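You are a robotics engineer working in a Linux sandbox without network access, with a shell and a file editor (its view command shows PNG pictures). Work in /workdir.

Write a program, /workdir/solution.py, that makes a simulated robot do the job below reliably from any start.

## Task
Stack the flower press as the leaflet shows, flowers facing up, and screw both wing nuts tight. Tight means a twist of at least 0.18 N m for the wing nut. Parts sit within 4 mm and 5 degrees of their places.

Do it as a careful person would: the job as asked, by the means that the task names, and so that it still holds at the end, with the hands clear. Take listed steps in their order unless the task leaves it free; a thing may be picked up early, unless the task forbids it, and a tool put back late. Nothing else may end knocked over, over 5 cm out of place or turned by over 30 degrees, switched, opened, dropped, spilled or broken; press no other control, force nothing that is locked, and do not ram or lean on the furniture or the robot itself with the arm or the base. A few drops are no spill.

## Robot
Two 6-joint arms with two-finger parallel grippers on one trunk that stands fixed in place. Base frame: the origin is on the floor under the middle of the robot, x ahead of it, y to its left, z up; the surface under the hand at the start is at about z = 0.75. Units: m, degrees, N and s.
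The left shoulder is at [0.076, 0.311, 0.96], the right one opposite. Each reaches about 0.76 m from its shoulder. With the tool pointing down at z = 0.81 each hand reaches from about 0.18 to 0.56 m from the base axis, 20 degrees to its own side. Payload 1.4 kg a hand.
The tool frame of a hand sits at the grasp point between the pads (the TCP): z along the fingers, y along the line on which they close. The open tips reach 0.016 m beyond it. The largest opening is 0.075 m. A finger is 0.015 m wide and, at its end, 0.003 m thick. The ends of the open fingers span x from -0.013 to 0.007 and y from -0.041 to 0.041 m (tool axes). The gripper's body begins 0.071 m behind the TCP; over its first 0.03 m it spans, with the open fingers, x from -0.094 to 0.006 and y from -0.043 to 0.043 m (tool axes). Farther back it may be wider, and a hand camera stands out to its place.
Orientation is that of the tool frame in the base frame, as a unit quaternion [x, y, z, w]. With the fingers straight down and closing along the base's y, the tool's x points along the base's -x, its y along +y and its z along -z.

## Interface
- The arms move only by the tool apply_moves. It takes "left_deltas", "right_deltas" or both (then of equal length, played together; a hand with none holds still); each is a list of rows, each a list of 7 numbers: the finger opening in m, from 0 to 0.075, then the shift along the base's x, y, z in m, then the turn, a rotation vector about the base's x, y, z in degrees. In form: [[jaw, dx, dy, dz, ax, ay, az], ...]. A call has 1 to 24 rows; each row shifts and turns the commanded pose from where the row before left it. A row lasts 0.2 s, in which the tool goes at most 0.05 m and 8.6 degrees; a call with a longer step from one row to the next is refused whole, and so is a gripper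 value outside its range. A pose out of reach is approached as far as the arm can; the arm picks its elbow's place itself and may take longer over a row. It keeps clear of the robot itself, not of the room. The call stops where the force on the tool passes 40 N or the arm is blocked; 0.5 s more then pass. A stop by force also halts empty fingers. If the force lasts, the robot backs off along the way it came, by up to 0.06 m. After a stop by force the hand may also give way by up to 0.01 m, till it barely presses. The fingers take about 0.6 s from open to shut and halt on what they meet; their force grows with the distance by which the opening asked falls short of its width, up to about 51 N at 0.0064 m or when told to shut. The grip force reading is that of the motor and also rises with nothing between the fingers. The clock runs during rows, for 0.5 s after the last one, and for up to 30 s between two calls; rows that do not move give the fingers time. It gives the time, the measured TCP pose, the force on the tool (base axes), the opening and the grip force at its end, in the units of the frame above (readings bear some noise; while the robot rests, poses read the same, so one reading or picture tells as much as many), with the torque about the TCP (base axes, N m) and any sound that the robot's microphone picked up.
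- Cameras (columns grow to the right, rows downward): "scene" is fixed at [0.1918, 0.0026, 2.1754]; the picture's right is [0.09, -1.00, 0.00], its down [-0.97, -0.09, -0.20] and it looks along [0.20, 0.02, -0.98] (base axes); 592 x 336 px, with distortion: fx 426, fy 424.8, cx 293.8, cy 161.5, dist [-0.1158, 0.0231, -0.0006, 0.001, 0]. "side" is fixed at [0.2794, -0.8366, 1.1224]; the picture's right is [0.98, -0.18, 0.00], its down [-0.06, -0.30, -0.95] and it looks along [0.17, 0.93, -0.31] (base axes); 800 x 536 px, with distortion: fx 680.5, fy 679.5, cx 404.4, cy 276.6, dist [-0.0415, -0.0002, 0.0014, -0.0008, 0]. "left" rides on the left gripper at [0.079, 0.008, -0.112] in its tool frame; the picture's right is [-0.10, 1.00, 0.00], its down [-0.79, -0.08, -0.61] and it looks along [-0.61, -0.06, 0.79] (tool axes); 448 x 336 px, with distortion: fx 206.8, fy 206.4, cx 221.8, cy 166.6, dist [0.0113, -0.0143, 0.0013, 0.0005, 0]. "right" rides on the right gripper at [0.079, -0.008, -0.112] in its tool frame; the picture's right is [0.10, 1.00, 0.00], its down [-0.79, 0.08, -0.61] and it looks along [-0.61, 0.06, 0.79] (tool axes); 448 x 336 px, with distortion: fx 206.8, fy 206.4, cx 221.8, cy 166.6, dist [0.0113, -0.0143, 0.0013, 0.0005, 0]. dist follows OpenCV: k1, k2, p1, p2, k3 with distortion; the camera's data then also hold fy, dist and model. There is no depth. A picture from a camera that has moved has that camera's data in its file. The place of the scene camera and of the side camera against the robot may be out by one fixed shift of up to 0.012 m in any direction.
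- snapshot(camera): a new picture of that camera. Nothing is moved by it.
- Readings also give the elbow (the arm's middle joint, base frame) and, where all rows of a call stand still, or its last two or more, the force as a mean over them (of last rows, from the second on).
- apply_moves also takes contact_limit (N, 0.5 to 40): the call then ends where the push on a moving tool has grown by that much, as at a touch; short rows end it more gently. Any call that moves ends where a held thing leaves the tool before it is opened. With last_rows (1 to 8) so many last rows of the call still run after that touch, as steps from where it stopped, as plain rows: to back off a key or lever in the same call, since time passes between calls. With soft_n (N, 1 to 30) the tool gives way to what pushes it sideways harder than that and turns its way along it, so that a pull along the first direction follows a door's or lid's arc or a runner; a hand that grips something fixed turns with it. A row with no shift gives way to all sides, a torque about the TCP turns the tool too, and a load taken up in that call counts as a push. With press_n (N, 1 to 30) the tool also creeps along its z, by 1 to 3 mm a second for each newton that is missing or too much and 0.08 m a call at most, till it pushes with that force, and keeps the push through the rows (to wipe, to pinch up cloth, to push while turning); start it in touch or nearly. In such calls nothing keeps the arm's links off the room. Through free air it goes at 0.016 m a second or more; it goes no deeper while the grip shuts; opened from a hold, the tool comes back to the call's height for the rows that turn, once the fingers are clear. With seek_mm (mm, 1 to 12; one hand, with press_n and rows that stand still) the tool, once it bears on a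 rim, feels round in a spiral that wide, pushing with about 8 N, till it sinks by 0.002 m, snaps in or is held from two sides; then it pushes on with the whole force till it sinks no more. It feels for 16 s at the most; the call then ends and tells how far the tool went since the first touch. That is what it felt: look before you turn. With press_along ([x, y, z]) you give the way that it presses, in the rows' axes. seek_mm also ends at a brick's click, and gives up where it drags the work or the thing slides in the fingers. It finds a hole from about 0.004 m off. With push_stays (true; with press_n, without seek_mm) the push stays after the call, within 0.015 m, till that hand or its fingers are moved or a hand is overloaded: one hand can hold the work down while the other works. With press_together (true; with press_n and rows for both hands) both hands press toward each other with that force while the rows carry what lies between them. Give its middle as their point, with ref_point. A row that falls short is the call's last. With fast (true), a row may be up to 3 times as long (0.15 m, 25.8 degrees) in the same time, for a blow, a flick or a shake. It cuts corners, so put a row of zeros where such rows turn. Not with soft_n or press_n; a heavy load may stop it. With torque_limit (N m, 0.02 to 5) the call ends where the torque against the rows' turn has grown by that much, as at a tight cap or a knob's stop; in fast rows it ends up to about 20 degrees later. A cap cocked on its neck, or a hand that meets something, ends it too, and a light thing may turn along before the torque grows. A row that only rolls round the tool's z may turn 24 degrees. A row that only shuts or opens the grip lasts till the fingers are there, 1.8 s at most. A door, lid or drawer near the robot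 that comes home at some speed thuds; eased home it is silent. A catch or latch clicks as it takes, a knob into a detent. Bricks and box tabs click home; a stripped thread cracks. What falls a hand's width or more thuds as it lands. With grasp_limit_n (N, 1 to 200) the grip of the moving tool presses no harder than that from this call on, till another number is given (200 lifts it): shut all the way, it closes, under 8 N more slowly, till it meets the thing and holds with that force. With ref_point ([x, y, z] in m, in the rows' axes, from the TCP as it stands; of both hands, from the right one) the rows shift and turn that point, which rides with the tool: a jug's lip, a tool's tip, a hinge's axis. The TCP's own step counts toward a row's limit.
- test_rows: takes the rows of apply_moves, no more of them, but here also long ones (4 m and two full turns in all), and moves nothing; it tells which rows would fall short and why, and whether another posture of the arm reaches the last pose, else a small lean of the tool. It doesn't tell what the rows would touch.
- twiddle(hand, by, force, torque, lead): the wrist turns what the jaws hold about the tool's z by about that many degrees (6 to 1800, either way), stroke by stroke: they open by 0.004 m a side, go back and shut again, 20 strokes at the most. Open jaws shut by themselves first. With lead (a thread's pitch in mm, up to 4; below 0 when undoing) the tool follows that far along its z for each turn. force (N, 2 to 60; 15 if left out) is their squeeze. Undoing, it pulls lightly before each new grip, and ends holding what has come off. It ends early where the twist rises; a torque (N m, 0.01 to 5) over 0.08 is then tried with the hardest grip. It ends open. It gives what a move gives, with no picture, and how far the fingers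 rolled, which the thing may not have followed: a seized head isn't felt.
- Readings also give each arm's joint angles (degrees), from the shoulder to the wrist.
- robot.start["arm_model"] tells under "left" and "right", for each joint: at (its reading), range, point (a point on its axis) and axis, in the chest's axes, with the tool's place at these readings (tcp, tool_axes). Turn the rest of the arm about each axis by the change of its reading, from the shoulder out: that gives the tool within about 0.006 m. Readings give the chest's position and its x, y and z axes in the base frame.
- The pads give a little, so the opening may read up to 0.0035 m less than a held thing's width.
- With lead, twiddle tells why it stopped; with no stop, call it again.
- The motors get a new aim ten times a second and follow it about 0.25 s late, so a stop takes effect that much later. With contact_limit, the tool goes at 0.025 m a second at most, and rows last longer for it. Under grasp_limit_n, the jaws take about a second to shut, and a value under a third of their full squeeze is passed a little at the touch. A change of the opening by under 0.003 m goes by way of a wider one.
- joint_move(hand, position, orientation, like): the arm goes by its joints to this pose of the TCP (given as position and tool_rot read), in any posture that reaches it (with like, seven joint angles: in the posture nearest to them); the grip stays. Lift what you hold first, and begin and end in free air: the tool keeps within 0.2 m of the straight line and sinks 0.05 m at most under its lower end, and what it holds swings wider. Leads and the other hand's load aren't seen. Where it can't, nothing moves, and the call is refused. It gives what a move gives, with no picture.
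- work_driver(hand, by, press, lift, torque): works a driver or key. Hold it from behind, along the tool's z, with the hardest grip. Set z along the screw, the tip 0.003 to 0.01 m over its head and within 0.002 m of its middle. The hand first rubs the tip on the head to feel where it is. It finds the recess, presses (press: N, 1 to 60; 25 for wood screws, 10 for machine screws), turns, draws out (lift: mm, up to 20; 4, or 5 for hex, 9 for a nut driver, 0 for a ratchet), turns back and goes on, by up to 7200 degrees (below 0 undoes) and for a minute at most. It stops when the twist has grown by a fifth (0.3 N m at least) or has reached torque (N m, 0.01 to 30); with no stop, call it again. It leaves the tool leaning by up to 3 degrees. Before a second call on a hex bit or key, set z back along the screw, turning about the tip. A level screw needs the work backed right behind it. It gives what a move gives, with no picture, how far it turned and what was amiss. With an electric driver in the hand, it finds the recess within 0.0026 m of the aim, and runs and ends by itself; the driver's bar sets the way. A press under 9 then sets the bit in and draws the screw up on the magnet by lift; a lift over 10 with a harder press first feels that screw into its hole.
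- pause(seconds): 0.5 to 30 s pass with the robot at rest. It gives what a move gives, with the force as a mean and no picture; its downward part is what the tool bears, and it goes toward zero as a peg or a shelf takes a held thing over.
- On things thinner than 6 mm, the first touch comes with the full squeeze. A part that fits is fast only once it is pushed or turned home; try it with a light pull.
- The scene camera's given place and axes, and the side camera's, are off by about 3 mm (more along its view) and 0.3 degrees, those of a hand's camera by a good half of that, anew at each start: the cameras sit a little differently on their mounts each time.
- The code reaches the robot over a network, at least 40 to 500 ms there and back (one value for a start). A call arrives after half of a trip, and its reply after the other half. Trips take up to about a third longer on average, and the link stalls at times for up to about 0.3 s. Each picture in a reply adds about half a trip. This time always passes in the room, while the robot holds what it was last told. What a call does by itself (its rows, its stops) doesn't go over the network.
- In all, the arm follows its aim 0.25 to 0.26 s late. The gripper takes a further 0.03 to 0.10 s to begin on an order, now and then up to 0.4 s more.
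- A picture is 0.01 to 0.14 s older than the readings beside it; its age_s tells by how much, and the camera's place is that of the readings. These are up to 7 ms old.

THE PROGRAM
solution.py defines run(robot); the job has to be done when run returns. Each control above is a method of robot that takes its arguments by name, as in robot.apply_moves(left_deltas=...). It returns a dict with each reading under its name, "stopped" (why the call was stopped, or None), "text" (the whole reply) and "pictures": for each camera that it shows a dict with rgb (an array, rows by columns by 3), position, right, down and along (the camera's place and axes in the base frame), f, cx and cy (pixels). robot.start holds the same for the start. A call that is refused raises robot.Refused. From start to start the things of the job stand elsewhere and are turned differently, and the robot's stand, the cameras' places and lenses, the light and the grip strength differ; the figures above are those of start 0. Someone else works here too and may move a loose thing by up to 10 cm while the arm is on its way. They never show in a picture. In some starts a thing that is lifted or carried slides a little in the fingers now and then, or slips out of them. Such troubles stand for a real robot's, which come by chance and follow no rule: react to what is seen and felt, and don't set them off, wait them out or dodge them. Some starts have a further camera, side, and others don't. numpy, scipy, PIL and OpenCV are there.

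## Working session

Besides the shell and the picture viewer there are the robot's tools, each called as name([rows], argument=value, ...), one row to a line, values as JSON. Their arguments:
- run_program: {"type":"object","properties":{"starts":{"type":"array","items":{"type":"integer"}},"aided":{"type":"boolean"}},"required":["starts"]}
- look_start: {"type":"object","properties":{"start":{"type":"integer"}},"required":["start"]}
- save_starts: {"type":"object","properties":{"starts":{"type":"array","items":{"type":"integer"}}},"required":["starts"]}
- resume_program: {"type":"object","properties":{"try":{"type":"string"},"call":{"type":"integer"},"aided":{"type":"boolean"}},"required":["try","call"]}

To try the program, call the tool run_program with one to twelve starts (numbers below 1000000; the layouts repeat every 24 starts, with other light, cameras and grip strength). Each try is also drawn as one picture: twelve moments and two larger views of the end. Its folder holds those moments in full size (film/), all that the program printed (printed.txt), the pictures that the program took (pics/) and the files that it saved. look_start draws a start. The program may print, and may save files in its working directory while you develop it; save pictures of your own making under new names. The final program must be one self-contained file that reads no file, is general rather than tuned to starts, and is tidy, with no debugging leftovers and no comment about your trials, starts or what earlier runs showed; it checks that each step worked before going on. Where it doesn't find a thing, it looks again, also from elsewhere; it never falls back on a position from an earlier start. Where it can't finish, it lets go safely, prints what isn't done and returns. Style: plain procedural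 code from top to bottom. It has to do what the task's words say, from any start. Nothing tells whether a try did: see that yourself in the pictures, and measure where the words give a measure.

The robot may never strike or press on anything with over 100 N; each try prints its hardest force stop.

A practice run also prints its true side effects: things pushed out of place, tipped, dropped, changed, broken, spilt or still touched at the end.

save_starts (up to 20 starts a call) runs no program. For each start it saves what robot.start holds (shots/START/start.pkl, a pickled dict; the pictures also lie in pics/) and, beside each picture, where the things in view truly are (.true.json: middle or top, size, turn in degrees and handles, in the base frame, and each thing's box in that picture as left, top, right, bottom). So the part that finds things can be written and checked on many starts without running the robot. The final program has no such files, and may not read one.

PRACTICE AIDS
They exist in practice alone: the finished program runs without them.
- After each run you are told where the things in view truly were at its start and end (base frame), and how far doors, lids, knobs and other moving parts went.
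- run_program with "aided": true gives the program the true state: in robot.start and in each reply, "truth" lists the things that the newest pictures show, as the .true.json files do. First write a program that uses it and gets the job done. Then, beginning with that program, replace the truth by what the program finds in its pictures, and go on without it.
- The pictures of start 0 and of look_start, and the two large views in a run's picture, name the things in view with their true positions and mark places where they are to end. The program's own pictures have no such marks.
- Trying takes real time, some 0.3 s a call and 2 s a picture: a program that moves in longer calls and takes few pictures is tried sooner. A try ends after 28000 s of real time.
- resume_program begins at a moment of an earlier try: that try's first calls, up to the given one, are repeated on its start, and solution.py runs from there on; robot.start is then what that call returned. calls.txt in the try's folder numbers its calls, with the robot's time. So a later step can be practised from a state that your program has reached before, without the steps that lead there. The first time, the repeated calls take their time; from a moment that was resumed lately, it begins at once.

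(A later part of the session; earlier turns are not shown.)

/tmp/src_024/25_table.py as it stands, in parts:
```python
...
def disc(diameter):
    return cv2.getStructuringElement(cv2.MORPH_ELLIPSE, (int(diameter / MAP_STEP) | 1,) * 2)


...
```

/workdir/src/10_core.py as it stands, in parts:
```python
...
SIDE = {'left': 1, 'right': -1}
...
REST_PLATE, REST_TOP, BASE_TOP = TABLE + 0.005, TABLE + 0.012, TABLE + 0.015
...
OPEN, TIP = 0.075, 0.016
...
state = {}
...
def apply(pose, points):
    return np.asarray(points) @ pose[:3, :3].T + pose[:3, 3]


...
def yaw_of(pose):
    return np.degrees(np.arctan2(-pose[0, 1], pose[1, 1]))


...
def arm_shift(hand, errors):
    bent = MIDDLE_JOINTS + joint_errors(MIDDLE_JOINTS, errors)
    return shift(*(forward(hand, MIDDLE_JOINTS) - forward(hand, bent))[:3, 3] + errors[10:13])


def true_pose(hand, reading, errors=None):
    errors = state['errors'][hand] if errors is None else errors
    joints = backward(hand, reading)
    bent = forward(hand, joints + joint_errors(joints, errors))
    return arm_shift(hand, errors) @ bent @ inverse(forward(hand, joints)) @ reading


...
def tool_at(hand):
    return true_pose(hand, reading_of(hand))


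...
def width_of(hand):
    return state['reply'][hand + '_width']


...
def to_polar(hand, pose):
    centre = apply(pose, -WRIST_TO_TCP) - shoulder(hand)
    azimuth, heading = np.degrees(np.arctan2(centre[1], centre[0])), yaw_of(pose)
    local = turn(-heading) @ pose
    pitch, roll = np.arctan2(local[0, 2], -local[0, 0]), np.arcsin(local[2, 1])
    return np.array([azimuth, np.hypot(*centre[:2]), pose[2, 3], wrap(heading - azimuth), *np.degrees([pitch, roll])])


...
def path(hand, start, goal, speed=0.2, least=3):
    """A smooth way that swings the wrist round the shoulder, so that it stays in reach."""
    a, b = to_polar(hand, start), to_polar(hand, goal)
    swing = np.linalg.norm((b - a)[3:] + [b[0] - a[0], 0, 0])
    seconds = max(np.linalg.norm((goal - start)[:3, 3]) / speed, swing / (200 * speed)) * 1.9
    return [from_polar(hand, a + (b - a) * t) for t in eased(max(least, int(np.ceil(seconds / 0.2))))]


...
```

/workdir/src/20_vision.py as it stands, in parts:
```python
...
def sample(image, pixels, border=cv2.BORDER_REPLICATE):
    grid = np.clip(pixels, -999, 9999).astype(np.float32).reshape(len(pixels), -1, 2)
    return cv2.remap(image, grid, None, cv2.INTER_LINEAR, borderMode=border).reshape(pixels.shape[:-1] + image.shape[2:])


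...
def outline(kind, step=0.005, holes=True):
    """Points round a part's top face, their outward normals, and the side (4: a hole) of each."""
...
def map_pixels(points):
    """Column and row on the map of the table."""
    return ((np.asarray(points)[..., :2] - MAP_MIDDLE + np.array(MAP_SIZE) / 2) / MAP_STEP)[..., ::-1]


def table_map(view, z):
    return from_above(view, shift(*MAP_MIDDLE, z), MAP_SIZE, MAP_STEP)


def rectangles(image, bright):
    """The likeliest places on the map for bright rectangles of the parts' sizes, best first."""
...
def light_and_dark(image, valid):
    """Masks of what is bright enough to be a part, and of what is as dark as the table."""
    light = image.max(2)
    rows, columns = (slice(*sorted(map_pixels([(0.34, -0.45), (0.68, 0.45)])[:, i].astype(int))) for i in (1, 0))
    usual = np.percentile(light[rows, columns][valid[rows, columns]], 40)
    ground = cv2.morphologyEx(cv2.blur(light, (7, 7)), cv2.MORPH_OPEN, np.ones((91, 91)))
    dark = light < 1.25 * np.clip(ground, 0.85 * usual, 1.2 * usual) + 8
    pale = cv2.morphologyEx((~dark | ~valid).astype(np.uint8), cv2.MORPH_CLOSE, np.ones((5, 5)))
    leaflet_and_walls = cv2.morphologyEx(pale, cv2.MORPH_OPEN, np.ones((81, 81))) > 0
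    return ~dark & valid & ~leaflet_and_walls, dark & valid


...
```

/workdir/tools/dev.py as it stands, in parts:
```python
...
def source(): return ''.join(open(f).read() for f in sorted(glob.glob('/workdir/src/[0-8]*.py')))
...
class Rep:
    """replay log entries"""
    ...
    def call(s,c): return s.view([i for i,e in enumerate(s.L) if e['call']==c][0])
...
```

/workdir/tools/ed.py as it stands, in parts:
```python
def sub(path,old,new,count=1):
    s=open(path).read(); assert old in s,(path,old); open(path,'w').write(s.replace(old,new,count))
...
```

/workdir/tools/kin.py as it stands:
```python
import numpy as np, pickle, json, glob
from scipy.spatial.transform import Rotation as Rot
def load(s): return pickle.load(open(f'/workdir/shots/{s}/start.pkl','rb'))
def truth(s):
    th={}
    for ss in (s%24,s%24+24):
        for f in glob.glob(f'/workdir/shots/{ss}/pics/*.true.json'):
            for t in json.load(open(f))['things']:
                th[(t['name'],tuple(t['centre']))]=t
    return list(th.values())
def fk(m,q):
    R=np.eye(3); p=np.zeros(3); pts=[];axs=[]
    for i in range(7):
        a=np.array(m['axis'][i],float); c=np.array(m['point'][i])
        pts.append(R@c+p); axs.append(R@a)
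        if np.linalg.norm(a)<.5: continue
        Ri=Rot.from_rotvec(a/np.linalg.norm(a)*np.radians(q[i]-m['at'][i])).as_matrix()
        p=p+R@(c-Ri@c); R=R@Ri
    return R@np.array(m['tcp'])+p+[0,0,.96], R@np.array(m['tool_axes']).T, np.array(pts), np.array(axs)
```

```bash
cd /workdir; cat src/65_screw.py src/80_run.py src/95_dev.py probes/hooks.py probes/full.py tools/build.sh tools/dev.py
```

```text
# ---------------------------------------------------------------- screwing on the wing nuts

def nut_seat():
    """The height of the top of a wing nut's boss when it has run down."""
    return BASE_TOP + stack_height() + RINGS['washer'][2] + RINGS['nut'][2]


def plan_strokes(side):
    """The hand that turns the nut on a bolt, its pitch, and the heading in the middle of its strokes."""
    tip, options = bolt_tip(state['base'], side), []
    for hand, pitch in itertools.product(SIDE, range(0, 31, 5)):
        middle = azimuth_of(hand, tip)
        poses = np.array([shift(*tip[:3, 3]) @ pinch('nut', middle + sway, pitch) for sway in range(-95, 96, 19)])
        options.append((comfort(hand, poses, 0.02).min() - 0.8 * pitch - 20 * radius_of(hand, tip), hand, pitch, middle))
    score, hand, pitch, middle = max(options)
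    if score < -100:
        raise Trouble('the bolt is out of reach')
    return hand, pitch, middle


def fetch_nut(nut, turner, pitch):
    """Move a wing nut to where the hand that is to turn it can take it at its pitch."""
    bare = bare_table(survey()[0]) & ~footprint(base_part(), 0.02)
    room = cv2.distanceTransform(bare.astype(np.uint8), cv2.DIST_L2, 3)[::5, ::5] * MAP_STEP
    spots, room = map_grid()[::5, ::5][room > 0.03] + [0, 0, RINGS['nut'][2]], room[room > 0.03]
    options = []
    for hand, lean in itertools.product(SIDE, (0, 10, 20, 30, 36, 42)):
        grips, scores = pinch_scores(hand, nut, lean, range(-90, 90, 15))
        options.append((scores.max() - 0.3 * lean - 3 * (hand != turner), hand, lean, grips[scores.argmax()]))
    score, hand, lean, grip = max(options, key=lambda option: option[0])
    if score < -100:
        hand = min(SIDE, key=lambda hand: radius_of(hand, nut['at']))
        drag(hand, nut, 0.08 * (shoulder(hand)[:2] - nut['at'][:2, 3]) / radius_of(hand, nut['at']))
        return

    def straight_out(hand, lean):
        return np.array([shift(*spot) @ pinch('nut', azimuth_of(hand, shift(*spot)), lean) for spot in spots])

    places, again = straight_out(hand, lean), straight_out(turner, pitch)
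    scores = (comfort(hand, places, 0.03) + comfort(turner, again, 0.03) + 300 * np.minimum(room, 0.05)
              - 20 * np.linalg.norm(spots - state['base'][:3, 3], axis=1)
              - 1000 * ~(clear_of_press(places) & clear_of_press(places, FINGER_BALLS) & clear_of_press(again)))
    if not len(scores) or scores.max() < -100:
        raise Trouble('there is no free place for the wing nut')
    pick_small(hand, nut, grip)
    nut['at'] = level(places[scores.argmax()] @ state['held']['at'], nut['at'][2, 3])
    put_down(hand, nut['at'])
    state['loose']['nut'].append(nut)


def bear_on(hand, pose, force):
    follow(hand, [nudge(aim_of(hand), bearing_down(hand, pose, force), aim_of(hand), t) for t in [*eased(8), 1]])


def stroke_poses(side, step):
    """The poses that turn the held nut clockwise by steps, as far as the wrist goes."""
    nut, axis = state['nuts'][side], shift(*bolt_tip(state['base'], side)[:2, 3])
    start = tool_at(nut['hand'])
    angle = max(wrap(yaw_of(start) - nut['middle']) + 90, 1)
    return [axis @ turn(-a) @ inverse(axis) @ start for a in np.linspace(0, angle, int(angle / step) + 2)]


def stroke(side, force):
    """Turn the held nut as far as the wrist goes, pressing on it. True if it met resistance on the way."""
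    nut = state['nuts'][side]
    hand, poses = nut['hand'], stroke_poses(side, 8)
    bear_on(hand, poses[0], force)
    stopped = follow(hand, [bearing_down(hand, pose, force) for pose in poses[1:]], torque_limit=0.12)
    turns = (wrap(yaw_of(poses[0]) - yaw_of(tool_at(hand)) - 90) + 90) / 360
    nut['height'] = max(nut['height'] - THREAD_PITCH * turns, nut_seat())
    return stopped is not None


def release_nut(side):
    nut = state['nuts'][side]
    bear_on(nut['hand'], tool_at(nut['hand']), 0)
    nut['wings'] = yaw_of(tool_at(nut['hand']))
    set_jaw(nut['hand'], 0.05)


def take_nut(side):
    """Swing back over the nut on a bolt and take it along its wings. False if it is not there."""
    nut = state['nuts'][side]
    hand = nut['hand']

    def heading():
        return nut['middle'] + 15 + wrap(nut['wings'] - nut['middle'] - 15, 180)

    def grip_pose(heading, lift):
        place = shift(*bolt_tip(state['base'], side)[:2, 3], nut['height'] + lift)
        return place @ pinch('nut', heading, nut['pitch'])

    if distance(tool_at(hand), bolt_tip(state['base'], side)) > 0.02:
        park(PARTNER[hand])
        travel(hand, grip_pose(heading(), 0.03), jaw=0.05)
    now = nut['middle'] + wrap(yaw_of(tool_at(hand)) - nut['middle'])
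    follow(hand, [grip_pose(now + (heading() - now) * t, 0.025) for t in [0, *eased(20), 1]])
    view = take_view(hand)
    found = nut_over_press(view, shift(*see_tip(view, side)[:2], nut['height']), 0.004)
    if found['fit'] < 0.55:
        return False
    if abs(wrap(yaw_of(found['at']) - nut['wings'], 180)) > 8:
        nut['wings'] = yaw_of(found['at'])
    if state['retry'] or abs(heading() - nut['felt_at']) > 30:
        nut['felt_at'], state['jaw'][hand] = heading(), 0.034
        move(hand, grip_pose(heading(), 0.025))
        touch_down(hand, grip_pose(heading(), BASE_TOP + stack_height() + RINGS['nut'][2] - nut['height']))
    grasp(hand, 'nut', grip_pose(heading(), 0.004), 0.03)
    return True


def put_on_nut(side):
    """Set a wing nut on a bolt and give it its first half turn."""
    state['nuts'].pop(side, None)
    hand, pitch, middle = plan_strokes(side)
    for _ in range(5):
        nut = look_for('nut', hand)
        grips, scores = pinch_scores(hand, nut, pitch, (0, 8, -8, 16, -16))
        if scores.max() > -100:
            break
        fetch_nut(nut, hand, pitch)
    else:
        raise Trouble('the wing nut is out of reach')
    park(PARTNER[hand])
    pick_small(hand, nut, grips[scores.argmax()])
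    onto_bolt(hand, side, middle + 90)
    state['nuts'][side] = {'hand': hand, 'pitch': pitch, 'middle': middle, 'felt_at': middle + 90,
                           'height': (tool_at(hand) @ state['held']['at'])[2, 3]}
    state['held'] = None
    stroke(side, 5)
    release_nut(side)


def tighten(side):
    """Turn the held nut on in small steps. True once it is tight, False at the end of the wrist's way.

    The hand bears down hard, so that the press does not turn on the table.
    """
    hand, poses = state['nuts'][side]['hand'], stroke_poses(side, 4)
    bear_on(hand, poses[0], HOLD_DOWN)
    torques = []
    for pose in poses[1:]:
        if follow(hand, [bearing_down(hand, pose, HOLD_DOWN)] * 3):
            raise Trouble('the hand was stopped while tightening')
        torques.append(state['reply'][hand + '_moment'][2])
        if np.mean([0, *torques][-2:]) > TIGHT:
            return True
    return False


def screw_down(side):
    """Put a wing nut on a bolt and run it down by half turns, until it is tight."""
    for _ in range(26):
        if side not in state['nuts'] or not take_nut(side):
            put_on_nut(side)
            continue
        tight = stroke(side, 12) and tighten(side)
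        release_nut(side)
        if tight:
            return rise(state['nuts'][side]['hand'], 0.06)
    raise Trouble('the wing nut does not run down the bolt')


# ---------------------------------------------------------------- the job

def find_base():
    """Look for the base in the scene camera's picture, unless it still is where it was."""
    scene, parts = survey()
    if 'base' in state and sound(refine(scene, press_at(scene, state['base']), spread(2, 0.5), (2, 1.5))):
        return
    bases = [part['at'] for part in parts if part['kind'] == 'base']
    if not bases:
        raise Trouble('the base is not to be seen')
    yaw = yaw_of(state.get('base', np.eye(4)))
    state['base'] = shift(*bases[0][:2, 3], BASE_TOP) @ turn(yaw + wrap(yaw_of(bases[0]) - yaw, 180))


def get_ready():
    scene, parts = survey()
    if not any(part['kind'] == 'base' for part in parts):
        raise Trouble('the base is not to be seen')
    find_edges(scene)
    calibrate(*survey())
    find_base()


def free_the_blotters():
    for _ in range(4):
        scene, parts = survey()
        board = next((part for part in parts if part['kind'] == 'board'), None)
        if not board:
            raise Trouble('the board is not to be seen')
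        if sum(part['kind'] in BLOTTERS and not part['covered'] for part in parts) == 3:
            return
        bare = bare_table(scene)
        goal, _ = choose_work_place(bare | footprint(base_part(), 0.012))
        clear_board(board, bare & ~footprint({'kind': 'base', 'at': goal}, 0.02))
    raise Trouble('the blotters are not all to be seen')


def place_base():
    find_base()
    goal, cost = choose_work_place(bare_table(survey()[0]) | footprint(base_part(), 0.012))
    if work_costs(state['base'][None])[0] > cost + 3:
        carry_base(goal)


def recover():
    """Lay down what is held, and take both hands up and away."""
    held = state['held']
    try:
        if held and held['kind'] != 'base' and width_of(held['hand']) > 0.004:
            rise(held['hand'], 0.05)
            put_down(held['hand'], held['from'])
    except Trouble as trouble:
        print(f"While laying down the {held['kind']}: {trouble}")
    state['held'] = None
    for hand in SIDE:
        follow(hand, path(hand, aim_of(hand), tool_at(hand), 0.05))
        set_jaw(hand, min(width_of(hand) + 0.014, OPEN))
        follow(hand, path(hand, aim_of(hand), raised(hand, aim_of(hand), 0.06 * (tool_at(hand)[2, 3] < 0.87)), 0.1))


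def run(robot):
    begin(robot)
    steps = [('calibrating', get_ready), ('looking for the wing nuts', sweep, 'nut', 2),
             ('clearing the blotters', free_the_blotters), ('placing the base', place_base)]
    for kind in LEAFLET_ORDER:
        steps += [(f'stacking the {kind}', stack_part, kind), (f'checking the {kind}', check_top)]
    steps += [('putting on a washer', put_on_washer, side) for side in (-1, 1)]
    steps += [('screwing on a wing nut', screw_down, side) for side in (-1, 1)]
    steps += [('tightening the first wing nut again', screw_down, -1)]
    for number, (name, step, *arguments) in enumerate(steps):
        for state['retry'] in range(7):
            try:
                if state['retry'] and 'base' in state:
                    find_base()
                step(*arguments)
                break
            except (Trouble, robot.Refused) as trouble:
                print(f'While {name}: {trouble}')
                recover()
        else:
            print('Not done:', ', '.join(name for name, *_ in steps[number:]))
            return
# ---- development hooks
import pickle, sys, time
sys.path.insert(0,'/workdir/tools')
from dev import kind_of
LOG=[]; CALLS=[]; DEV={'calls':0}
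def say(*a): print('[%d %.0fs]'%(DEV['calls'],state['reply']['t']),*a,flush=True,file=open('say.txt','a'))
def mm(x): return (np.asarray(x)*1000).round(1).tolist()
def tw(x): return mm(x[:3])+np.degrees(x[3:]).round(2).tolist()
class Tap:
    def __init__(s,robot): s.r=robot; s.start=robot.start; s.Refused=robot.Refused
    def snapshot(s,camera):
        o=s.r.snapshot(camera=camera); DEV['calls']+=1; DEV['truth']=o.get('truth')
        LOG.append(dict(cam=camera,pic={k:v for k,v in o['pictures'][camera].items() if k!='rgb'},truth=o.get('truth'),call=DEV['calls'],tag=sys._getframe(2).f_code.co_name,
                        r={k:v for k,v in state['reply'].items() if k not in('pictures','text','arm_model')},errors=dict(state['errors']),scene_twist=state['scene_twist'],extra=__import__('copy').deepcopy({k:state.get(k) for k in('base','watched','held','stack','wall','near_edge','loose','top','nuts')})))
        return o
    def __getattr__(s,n):
        def f(**k):
            o=getattr(s.r,n)(**k); DEV['calls']+=1
            fr=sys._getframe(1); names=[]
            while fr and len(names)<7: names.append(fr.f_code.co_name); fr=fr.f_back
            CALLS.append(dict(call=DEV['calls'],k={a:(np.float32(b) if 'deltas' in a else b) for a,b in k.items()},by=names,cmd=dict(state['command']),errors=dict(state['errors']),r={a:b for a,b in o.items() if a not in('pictures','arm_model','truth','text')}))
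            for l in o['text'].split('\n'):
                if any(w in l for w in('ound','heard','thud','click','crack')): say('SOUND',l[:150])
            if o['stopped']: say('STOP',o['stopped'])
            return o
        return f
def save_log(): pickle.dump(dict(log=LOG,calls=CALLS,mount=state['mount']),open('log.pkl','wb'))
def checkpoint(name):
    move('left',aim_of('left'))
    pickle.dump(({k:v for k,v in state.items() if k not in('robot','reply')},DEV['calls']),open('ck_%s.pkl'%name,'wb')); say('checkpoint',name)
def restore(robot,path):
    s,DEV['calls']=pickle.load(open(path,'rb')); state.update(s,robot=Tap(robot),reply=robot.start)
def true_things(kind): return [t for t in DEV['truth'] or [] if kind_of(t)==kind]
def vs_truth(part):
    T=true_things(part['kind'])
    if not T: return None
    t=min(T,key=lambda t:np.linalg.norm(part['at'][:2,3]-t['centre'][:2])); z=.765 if part['kind']=='base' else t['centre'][2]+t['size'][2]/2
    return mm(part['at'][:3,3]-[*t['centre'][:2],z])+[round(float(wrap(yaw_of(part['at'])-t['yaw'],180)),1)]
def show_parts(parts): say([(p['kind'],int(p['covered'])) for p in parts])
_la=look_at
def look_at(hand,part,freedom):
    f=_la(hand,part,freedom); say('look',hand,part['kind'],f and ('%.2f'%f['fit'],tw(untwist(inverse(part['at'])@f['at'])))); return f
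_hb=held_over_base
def held_over_base(hand):
    p=_hb(hand); say('own',mm(hole_gaps(state['held']['kind'],p)),'lag',mm((tool_at(hand)-aim_of(hand))[:3,3])); return p
_sf=seen_from_far_end
def seen_from_far_end(hand,kind,pose):
    p=_sf(hand,kind,pose); T=[t for t in true_things(kind) if np.linalg.norm(t['centre'][:2]-state['base'][:2,3])<.03]
    say('   far',mm(hole_gaps(kind,p)),T and max(T,key=lambda t:t['centre'][2])['foot_top_z']); return p
_pt=plan_transfer
def plan_transfer(hand,part):
    o=_pt(hand,part); say('plan',hand,part['kind'],'r %.3f score %.1f'%(radius_of(hand,part['at']),o[0]),to_polar(hand,part['at']@o[1])[3:].round()); return o
_dr=drag
def drag(hand,part,way): say('drag',part['kind'],mm(way)); _dr(hand,part,way)
_hr=held_ring
def held_ring(view):
    r=_hr(view); DEV['ring']=r; return r
_rn=ring_near
def ring_near(view,kind,frame,reach):
    r=_rn(view,kind,frame,reach); DEV['rfit']=r['fit']; return r
_np=nut_over_press
def nut_over_press(view,frame,reach):
    r=_np(view,frame,reach); DEV['rfit']=r['fit']
    if not state['held']: say(' nut on bolt %.2f'%r['fit'],mm((r['at']-frame)[:2,3]),round(wrap(yaw_of(r['at'])-yaw_of(view['tool']),180)))
    return r
_st=see_tip
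def see_tip(view,side):
    t=_st(view,side); h=state['held']
    if h and 'ring' in DEV: say(' ring-tip',mm(DEV['ring'][:3,3]-t),'fit %.2f'%DEV['rfit'],'held',mm(h['at'][:3,3]),'lag',mm((tool_at(h['hand'])-aim_of(h['hand']))[:3,3]))
    return t
_sa=small_at
def small_at(hand,part,reach):
    f=_sa(hand,part,reach); say('small',hand,part['kind'],f and ('%.2f'%f['fit'],mm(f['at'][:3,3]),round(yaw_of(f['at'])),vs_truth(f))); return f
_ps=pick_small
def pick_small(hand,part,grip):
    say('pick',hand,to_polar(hand,part['at']@grip)[3:].round()); _ps(hand,part,grip); say('width',width_of(hand))
def truth_line(*kinds): return [(t['centre'],t['yaw']) for t in DEV['truth'] or [] if kind_of(t) in kinds and (t['centre'][2]>.79 or kind_of(t)=='base')]
_stroke=stroke
def stroke(side,force):
    n=state['nuts'][side]; hand=n['hand']; z0=tool_at(hand)[2,3]; o=_stroke(side,force); r=state['reply']
    say('stroke',o,'z',mm([z0,tool_at(hand)[2,3],n['height']]),'yaw',round(wrap(yaw_of(tool_at(hand))-n['middle'])),'M',r[hand+'_moment'],'F',r[hand+'_wrist_force'],'w',width_of(hand),truth_line('nut','base')); return o
def tighten(side):
    n=state['nuts'][side]; hand=n['hand']; poses=stroke_poses(side,4); take_view(hand); b0=true_things('base')[0]['yaw']
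    bear_on(hand,poses[0],HOLD_DOWN)
    for i,pose in enumerate(poses):
        if follow(hand,[bearing_down(hand,pose,HOLD_DOWN)]*3): raise Trouble('stopped')
        r=state['reply']; m=r[hand+'_moment'][2]
        if i%2==0: take_view(hand)
        say('tight',round(wrap(yaw_of(tool_at(hand))-n['middle']),1),tw(untwist(inverse(pose)@tool_at(hand))),'M',r[hand+'_moment'],'F',r[hand+'_wrist_force'],truth_line('nut','base') if i%2==0 else '')
        if m>(.45 if side<0 else 1.2) or abs(wrap(true_things('base')[0]['yaw']-b0))>8: return True
def stepper(f):
    def g(*a):
        f(*a)
        DEV['n']=DEV.get('n',0)+1; checkpoint('%02d'%DEV['n'])
    return g
get_ready,free_the_blotters,place_base,check_top,put_on_washer,screw_down=map(stepper,(get_ready,free_the_blotters,place_base,check_top,put_on_washer,screw_down))
_rc=recover
def recover(): say('TROUBLE',sys.exc_info()[1]); _rc()
_td=touch_down
def touch_down(hand,touch):
    z=state['errors'][hand][12]; _td(hand,touch); say('touch',hand,'excess',mm(z-state['errors'][hand][12]),'lag',mm((tool_at(hand)-aim_of(hand))[:3,3]))
_run=run
def run(robot):
    try: _run(Tap(robot))
    finally: save_log()
#!/bin/bash
# build.sh probe [python line]: dev build with hooks; build.sh final: plain
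cd /workdir
if [ "$1" = final ]; then cat src/[0-8]*.py > solution.py; else cat src/[0-8]*.py src/95_dev.py probes/hooks.py $1 > solution.py; echo "$2" >> solution.py; fi
python3 -m py_compile solution.py; wc -l solution.py
import sys,glob,time,pickle,json; sys.path.insert(0,'/workdir/tools')
import kin
def source(): return ''.join(open(f).read() for f in sorted(glob.glob('/workdir/src/[0-8]*.py')))
def kind_of(t):
    n=t['name']; return n.split()[0] if 'blotter' in n else 'rest' if n=='drying rest' else 'wrest' if n=='washer rest' else n.split()[-1]
class Fake:
    class Refused(Exception): pass
    def __init__(s,start): s.start=start
    def snapshot(s,camera): return s.start
def overlay(G,view,parts,scale=2,colour=(0,0,255),im=None):
    import cv2,numpy as np
    if im is None:
        im=view['image'][...,::-1].copy(); im[view['clear']<.5]*=.6; im=cv2.resize(im.astype(np.uint8),None,fx=scale,fy=scale,interpolation=cv2.INTER_CUBIC)
    for p in parts:
        for u in G['project'](view,G['apply'](p['at'],G['outline'](p['kind'])[0])):
            if abs(u).max()<3000: cv2.circle(im,tuple((((u+.5)*scale-.5)*16).astype(int)),16,colour,-1,cv2.LINE_AA,4)
    return im
class Rep:
    """replay log entries"""
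    def __init__(s,G,run):
        s.G=G; s.run=run; d=pickle.load(open(f'/workdir/runs/{run}/log.pkl','rb')); s.L=d['log']; s.start=kin.load(0); G['begin'](s); G['state']['mount']=d['mount']
    def view(s,i):
        G=s.G; st=G['state']; e=s.e=s.L[i]; s.i=i; st['reply']=e['r']; st['errors']=e['errors']; st['scene_twist']=e['scene_twist']; st.update(e.get('extra',{}))
        st['shift']={h:G['arm_shift'](h,st['errors'][h]) for h in st['errors']}
        return G['take_view'](e['cam'])
    def call(s,c): return s.view([i for i,e in enumerate(s.L) if e['call']==c][0])
    def snapshot(s,camera): return {'pictures':{camera:{**s.e['pic'],'rgb':rgb_of(s.run,s.i)}}}
def rgb_of(run,i):
    import cv2,os
    fs=sorted((f for f in glob.glob(f'/workdir/runs/{run}/pics/*.png') if '/000_' not in f),key=lambda n:int(os.path.basename(n).split('_')[0]))
    return cv2.imread(fs[i])[...,::-1]
```

```bash
cd /workdir; ls runs | tail -8; grep -nE "TROUBLE|STOP|SOUND" runs/029_start1/say.txt | head -20; grep -n -B8 "fingers missed the plate" runs/029_start1/say.txt | cut -c1-200; cat tools/pics.py tools/crop.py
```

```text
026_start1
026_start2
026_start4
027_start1
028_start1
028_start2
029_start1
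029_start2
116:[470 999s] TROUBLE the fingers missed the plate
117:[479 1013s] TROUBLE no board is to be seen
118:[487 1022s] TROUBLE no board is to be seen
119:[495 1031s] TROUBLE no board is to be seen
120:[503 1040s] TROUBLE no board is to be seen
121:[511 1049s] TROUBLE no board is to be seen
122:[519 1058s] TROUBLE no board is to be seen
108-[444 950s] own [[0.2, -0.7, -6.7], [-0.1, -1.5, 3.4]] lag [0.2, -0.2, 4.2]
109-[445 950s]    far [[0.4, -0.7, -6.2], [0.1, -0.8, 2.9]] [0.795, 0.812]
110-[448 956s] own [[0.1, -0.5, -16.9], [-0.2, -1.9, -5.7]] lag [-0.5, 0.2, 7.4]
111-[449 956s]    far [[0.2, -0.5, -16.8], [-0.1, -0.6, -7.5]] [0.784, 0.802]
112-[454 963s]    far [[0.1, 0.1, -24.1], [0.1, 1.0, -25.7]] [0.78, 0.783]
113-[455 966s] checkpoint 10
114-[460 980s] plan right board r 0.519 score -1.2 [-26.  10.   0.]
115-[462 986s] look right board ('1.00', [-1.1, -1.3, -3.1, 0.38, 0.22, 0.17])
116:[470 999s] TROUBLE the fingers missed the plate
import sys,pickle,numpy as np,cv2
# pics.py run cols scale idx...
run,cols,sc=sys.argv[1],int(sys.argv[2]),float(sys.argv[3]); L=pickle.load(open(f'/workdir/runs/{run}/log.pkl','rb'))['log']
idx=[]
for a in sys.argv[4:]:
    if ':' in a: idx+=list(range(len(L)))[slice(*[int(x) if x else None for x in a.split(':')])]
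    elif a[0]=='c': lo,hi=(a[1:].split('-')*2)[:2]; idx+=[i for i,e in enumerate(L) if int(lo)<=e['call']<=int(hi)]
    else: idx.append(int(a)%len(L))
ims=[]
for i in idx:
    im=cv2.resize(__import__('dev').rgb_of(run,i)[...,::-1],(int(448*sc),int(336*sc)),interpolation=cv2.INTER_CUBIC if sc>1 else cv2.INTER_AREA)
    cv2.putText(im,'%d c%d %s %s'%(i,L[i]['call'],L[i]['cam'][0],L[i]['tag']),(3,im.shape[0]-5),0,.45,(0,255,255),1); ims.append(im)
while len(ims)%cols: ims.append(ims[0]*0)
cv2.imwrite('/workdir/view/a.png',np.vstack([np.hstack(ims[i:i+cols]) for i in range(0,len(ims),cols)]))
# crop.py scale cols run:call ... : crops round the nearer bolt tip
import sys; sys.path.insert(0,'/workdir/tools')
from dev import *
exec(source())
ims=[]; SC=float(sys.argv[1]); cols=int(sys.argv[2])
for a in sys.argv[3:]:
    run,cs=a.split(':'); R=Rep(globals(),run); lo,hi=(cs.split('-')*2)[:2]
    for i,e in enumerate(R.L):
        if not int(lo)<=e['call']<=int(hi): continue
        v=R.view(i); im=cv2.resize(v['image'][...,::-1].astype(np.uint8),None,fx=SC,fy=SC,interpolation=cv2.INTER_CUBIC)
        c=project(v,min((bolt_tip(state['base'],s)[:3,3] for s in(1,-1)),key=lambda p:np.linalg.norm(p-v['tool'][:3,3])))
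        im=cv2.getRectSubPix(im,(300,300),(float(c[0]*SC),float(c[1]*SC))); cv2.putText(im,'c%d %s'%(e['call'],e['tag']),(3,294),0,.45,(0,255,255),1); ims.append(im)
while len(ims)%cols: ims.append(ims[0]*0)
cv2.imwrite('view/a.png',np.vstack([np.hstack(ims[i:i+cols]) for i in range(0,len(ims),cols)]))
```

```bash
cd /workdir; cat > tools/calls.py <<'E'
# calls.py run lo hi : list calls
import sys; sys.path.insert(0,'/workdir/tools')
from dev import *
exec(source())
run,lo,hi=sys.argv[1],int(sys.argv[2]),int(sys.argv[3]); R=Rep(globals(),run)
C=pickle.load(open(f'/workdir/runs/{run}/log.pkl','rb'))['calls']
for c in C:
    if not lo<=c['call']<=hi: continue
    h='left' if 'left_deltas' in c['k'] else 'right'; state['reply']=c['r']; state['errors']=c['errors']; state['shift']={k:arm_shift(k,state['errors'][k]) for k in SIDE}
    t=tool_at(h); a=true_pose(h,c['cmd'][h]); rows=c['k'].get(h+'_deltas',[])
    print(c['call'],h[0],'/'.join(n for n in c['by'] if n not in('follow','move','f','g','<lambda>'))[:40],len(rows),'tool',(t[:3,3]*1000).round(1),'tipz %.1f'%(1000*apply(t,(0,0,TIP))[2]),'aim-tool',((a-t)[:3,3]*1000).round(1),'yaw %.1f'%yaw_of(t),to_polar(h,t)[4:].round(1),'w %.4f'%width_of(h),'F',c['r'][h+'_wrist_force'],c['r']['stopped'] or '')
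E
python3 tools/calls.py 029_start1 459 474; python3 tools/pics.py 029_start1 3 1 c459-479; python3 - <<'E'
import pickle
L=pickle.load(open('/workdir/runs/029_start1/log.pkl','rb'))['log']
for e in L:
    if 459<=e['call']<=480: print(e['call'],[(t['name'],t['centre'],t['yaw']) for t in e['truth'] if 'board' in t['name']])
E
```

```text
459 r travel/park/survey/stack_part/run 1 tool [ 175.3 -459.8  987. ] tipz 971.0 aim-tool [ 0.9 -2.   3. ] yaw -30.2 [-0.2  0. ] w 0.0750 F [0.7, 0.8, -0.7] 
461 r travel/inspect/stack_part/run/run 23 tool [ 503.7 -324.9  846.5] tipz 830.8 aim-tool [ 1.2 -2.  -2.2] yaw -30.0 [10.1  0.3] w 0.0750 F [-0.4, 0.1, 0.5] 
463 r close_on/grasp/pick_up/stack_part/run 5 tool [ 505.8 -324.6  796.8] tipz 781.1 aim-tool [ 0.6 -1.8 -2. ] yaw -29.9 [10.4 -0.1] w 0.0698 F [-0.6, 0.1, 1.9] 
464 r steer/trim/close_on/grasp/pick_up 4 tool [ 505.8 -325.7  791. ] tipz 775.3 aim-tool [ 1.  -2.2 -1.7] yaw -29.9 [10.4 -0.1] w 0.0698 F [0.0, 0.4, 1.1] 
465 r steer/close_on/grasp/pick_up/stack_part 4 tool [ 506.8 -325.2  779. ] tipz 763.2 aim-tool [ 0.5 -3.5 -8.8] yaw -29.7 [10.3 -0.2] w 0.0698 F [-7.6, 0.3, 4.4] 
466 r steer/trim/close_on/grasp/pick_up 4 tool [ 506.8 -326.8  778.3] tipz 762.5 aim-tool [  0.1  -2.9 -14.6] yaw -30.0 [10.2 -0.5] w 0.0698 F [-4.0, 0.6, 7.5] 
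467 r steer/trim/close_on/grasp/pick_up 4 tool [ 506.7 -326.2  778.2] tipz 762.4 aim-tool [ -0.2  -3.2 -20.5] yaw -29.9 [10.1 -0.7] w 0.0698 F [-2.3, 0.6, 8.4] 
468 r steer/trim/close_on/grasp/pick_up 4 tool [ 506.8 -326.6  777.6] tipz 761.8 aim-tool [ -0.6  -3.  -25.7] yaw -30.0 [10.2 -0.5] w 0.0698 F [-0.8, 1.6, 11.0] 
469 r steer/trim/close_on/grasp/pick_up 4 tool [ 506.6 -326.5  777.3] tipz 761.6 aim-tool [ -0.8  -3.  -30.8] yaw -29.7 [10.8 -0.5] w 0.0698 F [-0.8, 1.0, 13.5] 
470 r set_jaw/close_on/grasp/pick_up/stack_par 1 tool [ 506.8 -336.4  777.7] tipz 762.0 aim-tool [ -1.    6.9 -31.2] yaw -30.0 [11.7 -1.7] w 0.0000 F [-3.4, -1.2, 10.2] 
471 l recover/recover/run/run/<module>/_run_co 3 tool [176.1 461.1 989.7] tipz 973.7 aim-tool [-0.2  0.1  0. ] yaw 29.5 [-0.  -0.1] w 0.0699 F [0.1, 0.8, 0.2] 
472 l set_jaw/recover/recover/run/run/<module> 1 tool [175.9 461.3 989.7] tipz 973.7 aim-tool [-0.  -0.1 -0. ] yaw 29.5 [-0.1  0.1] w 0.0748 F [0.4, -0.4, -0.6] 
473 l recover/recover/run/run/<module>/_run_co 3 tool [175.8 461.3 989.7] tipz 973.7 aim-tool [ 0.1 -0.1 -0. ] yaw 29.5 [-0.1  0.1] w 0.0748 F [0.0, 0.0, 0.1] 
474 r recover/recover/run/run/<module>/_run_co 7 tool [ 507.4 -336.9  779.5] tipz 763.9 aim-tool [-0.2  0.6 -1.9] yaw -30.0 [12.4 -1.8] w 0.0000 F [-3.0, -0.7, 2.2] 
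460 [('press board', [0.577, -0.366, 0.756], -30.0)]
462 [('press board', [0.577, -0.366, 0.756], -30.0)]
478 [('press board', [0.495, -0.363, 0.756], -28.0)]
479 [('press board', [0.495, -0.363, 0.756], -28.0)]
```

View /workdir/view/a.png

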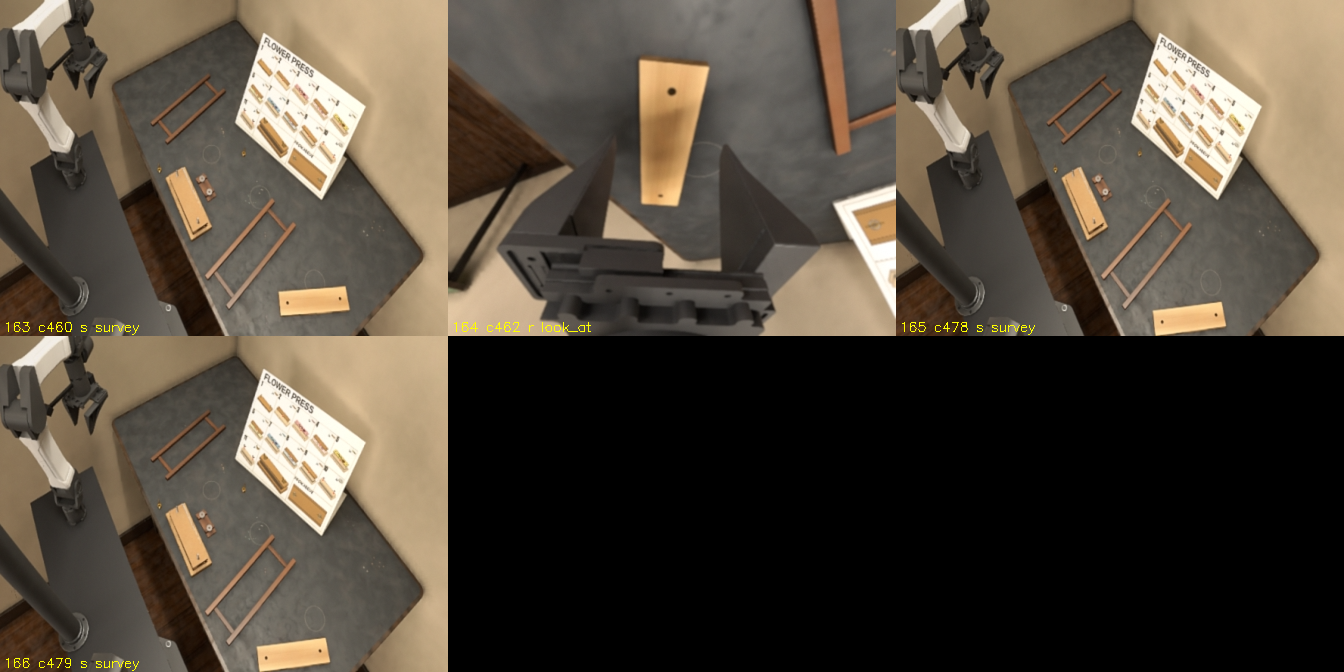

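```bash
cd /workdir; cat > /tmp/t.py <<'E'
import sys; sys.path.insert(0,'/workdir/tools')
from dev import *
exec(source())
R=Rep(globals(),'029_start1'); view=R.call(479)
image, valid = table_map(view, REST_TOP + 0.003)
bright, dark = light_and_dark(image, valid)
for p in rectangles(image,bright)[:10]:
    local, normals, _ = outline(p['kind'], 0.01, holes=False)
    print(p['kind'],p['at'][:2,3].round(3),round(yaw_of(p['at'])),p['score'],sample(dark.astype(np.float32), map_pixels(apply(p['at'], local + 0.012 * normals))).mean())
cv2.imwrite('view/a.png',np.vstack([image[...,::-1]*(0.5+0.5*valid[...,None]),np.dstack([bright*255,dark*100,0*dark])]).astype(np.uint8))
E
python3 /tmp/t.py; cat tools/sc1.py
```

```text
base [0.372 0.088] 86 1.0 1.0
board [0.378 0.088] 88 0.7818855 0.6333333
base [0.374 0.104] 86 0.7090659 0.8333333
spacer [0.38  0.096] 86 0.6811364 0.5
spacer [0.724 0.15 ] 102 0.6269765 0.53271484
spacer [0.378 0.076] 86 0.5578763 0.5
import pickle,numpy as np,sys,cv2,json,glob
sys.path.insert(0,'tools'); import dev,kin
exec(dev.source())
def check(name,v,T):
    P=find_parts(v); bad=[]; T=[t for t in T if dev.kind_of(t) in SIZE]; used=set()
    b=[t for t in T if dev.kind_of(t)=='base']; B=[p for p in P if p['kind']=='base']
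    off=B[0]['at'][:2,3]-b[0]['centre'][:2] if b and B else np.zeros(2)
    if np.linalg.norm(off)>.025: off*=0
    for p in P:
        m=[i for i,t in enumerate(T) if dev.kind_of(t)==p['kind'] and np.linalg.norm(p['at'][:2,3]-off-t['centre'][:2])<.014 and abs(wrap(yaw_of(p['at'])-t['yaw'],180))<5]
        used|=set(m)
        if not m: bad.append(('FALSE',p['kind'],p['at'][:2,3].round(3).tolist(),round(float(p['score']),2)))
    for i,t in enumerate(T):
        if i not in used and seen(v,project(v,face_points({'kind':dev.kind_of(t),'at':shift(*t['centre'])@turn(t['yaw'])}))).mean()>.9 and (not b or np.linalg.norm(np.subtract(t['centre'][:2],b[0]['centre'][:2]))>.01 or t is b[0]): bad.append(('miss',dev.kind_of(t)))
    if bad: print(name,bad)
if sys.argv[1]=='starts':
  for s in range(40):
    R=dev.Fake(kin.load(s)); begin(R); T=json.load(open(f'shots/{s}/pics/000_scene.true.json')); T=T if isinstance(T,list) else T.get('things',T)
    check(s,take_view('scene'),T)
else:
  for run in sys.argv[1:]:
    run=run.split('/')[-1]; R=dev.Rep(globals(),run)
    for i,e in enumerate(R.L):
        if e['cam']=='scene' and e['truth'] and e['call']>40: check((run,e['call']),R.view(i),e['truth'])
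```

View /workdir/view/a.png

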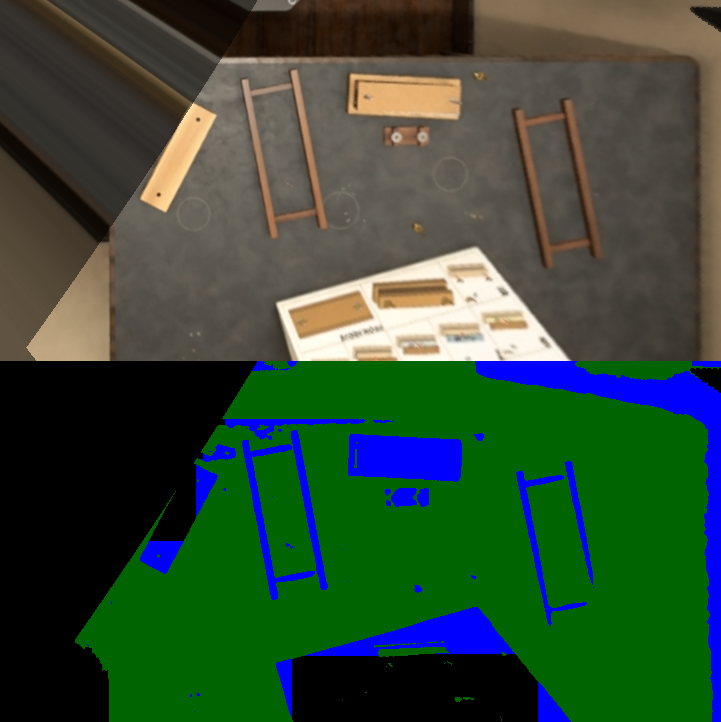

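```bash
cd /workdir; cat tools/ed.py; (python3 tools/sc1.py starts > /tmp/before_starts.txt; python3 tools/sc1.py 029_start1 029_start2 026_start4 > /tmp/before_runs.txt); python3 - <<'E'
import sys; sys.path.insert(0,'tools')
from ed import *
sub('src/20_vision.py',"""    pale = cv2.morphologyEx((~dark | ~valid).astype(np.uint8), cv2.MORPH_CLOSE, np.ones((5, 5)))
    leaflet_and_walls = cv2.morphologyEx(pale, cv2.MORPH_OPEN, np.ones((81, 81))) > 0
""","""    pale = cv2.morphologyEx((~dark | ~valid).astype(np.uint8), cv2.MORPH_CLOSE, np.ones((5, 5)))
    leaflet_and_walls = (cv2.morphologyEx(pale, cv2.MORPH_OPEN, np.ones((81, 81)))
                         & cv2.morphologyEx(pale & valid, cv2.MORPH_OPEN, disc(0.095))) > 0
""")
E
python3 tools/sc1.py starts > /tmp/after_starts.txt;  python3 tools/sc1.py 029_start1 029_start2 026_start4 > /tmp/after_runs.txt; diff /tmp/before_starts.txt /tmp/after_starts.txt | cut -c1-250; diff /tmp/before_runs.txt /tmp/after_runs.txt | cut -c1-250; echo; cut -c1-220 /tmp/after_starts.txt
```

```text
def sub(path,old,new,count=1):
    s=open(path).read(); assert old in s,(path,old); open(path,'w').write(s.replace(old,new,count))
def swap(path,name,new):
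    """replace top-level def name by new text"""
    import re
    s=open(path).read(); m=re.search(r'^def %s\(.*?(?=^\S|\Z)'%name,s.replace('\ndef %s('%name,'\ndef %s('%name),re.S|re.M)
    a=s.index('def %s('%name) if s.startswith('def %s('%name) else s.index('\ndef %s('%name)+1
    m=re.search(r'^\S',s[a+1:][s[a+1:].index('\n'):],re.M); b=len(s) if not m else a+1+s[a+1:].index('\n')+m.start()
    open(path,'w').write(s[:a]+(new.strip('\n')+'\n\n\n' if new.strip() else '')+s[b:])
1c1
< 1 [('FALSE', 'board', [0.499, 0.379], 0.67), ('miss', 'spacer')]
---
> 1 [('FALSE', 'board', [0.499, 0.379], 0.65), ('miss', 'spacer')]
4c4
< 4 [('miss', 'spacer'), ('miss', 'board')]
---
> 4 [('miss', 'spacer')]
9a10
> 12 [('FALSE', 'spacer', [0.621, -0.272], 0.78)]
3,14d2
< ('029_start1', 478) [('miss', 'board')]
< ('029_start1', 479) [('miss', 'board')]
< ('029_start1', 486) [('miss', 'board')]
< ('029_start1', 487) [('miss', 'board')]
< ('029_start1', 494) [('miss', 'board')]
< ('029_start1', 495) [('miss', 'board')]
< ('029_start1', 502) [('miss', 'board')]
< ('029_start1', 503) [('miss', 'board')]
< ('029_start1', 510) [('miss', 'board')]
< ('029_start1', 511) [('miss', 'board')]
< ('029_start1', 518) [('miss', 'board')]
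< ('029_start1', 519) [('miss', 'board')]

1 [('FALSE', 'board', [0.499, 0.379], 0.65), ('miss', 'spacer')]
2 [('miss', 'pink')]
3 [('miss', 'blue')]
4 [('miss', 'spacer')]
5 [('FALSE', 'board', [0.754, -0.022], 0.7), ('miss', 'yellow')]
6 [('miss', 'yellow'), ('miss', 'spacer')]
8 [('miss', 'blue')]
10 [('miss', 'pink'), ('miss', 'spacer')]
11 [('FALSE', 'board', [0.487, 0.236], 0.71), ('miss', 'spacer'), ('miss', 'spacer')]
12 [('FALSE', 'spacer', [0.621, -0.272], 0.78)]
13 [('miss', 'blue')]
14 [('FALSE', 'spacer', [0.554, -0.331], 0.86), ('FALSE', 'spacer', [0.471, -0.308], 0.85), ('miss', 'pink'), ('miss', 'blue')]
15 [('miss', 'yellow')]
16 [('miss', 'base'), ('miss', 'yellow')]
20 [('miss', 'yellow')]
21 [('miss', 'pink')]
22 [('miss', 'yellow')]
23 [('miss', 'base')]
25 [('FALSE', 'board', [0.349, -0.13], 0.99), ('miss', 'blue'), ('miss', 'board')]
26 [('miss', 'pink')]
27 [('miss', 'spacer')]
28 [('miss', 'pink'), ('miss', 'spacer')]
29 [('miss', 'yellow'), ('miss', 'board')]
30 [('miss', 'yellow')]
31 [('FALSE', 'spacer', [0.611, -0.273], 0.75), ('miss', 'yellow')]
32 [('FALSE', 'yellow', [0.573, -0.213], 0.91), ('miss', 'pink'), ('miss', 'blue')]
33 [('FALSE', 'spacer', [0.594, -0.352], 0.76), ('miss', 'yellow')]
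34 [('FALSE', 'board', [0.456, -0.136], 0.86), ('miss', 'pink'), ('miss', 'board')]
35 [('FALSE', 'spacer', [0.63, -0.396], 0.94), ('miss', 'pink'), ('miss', 'yellow')]
36 [('FALSE', 'spacer', [0.63, -0.215], 0.85), ('miss', 'yellow')]
37 [('miss', 'blue')]
38 [('FALSE', 'yellow', [0.549, -0.34], 0.85), ('miss', 'pink')]
39 [('miss', 'yellow')]
```

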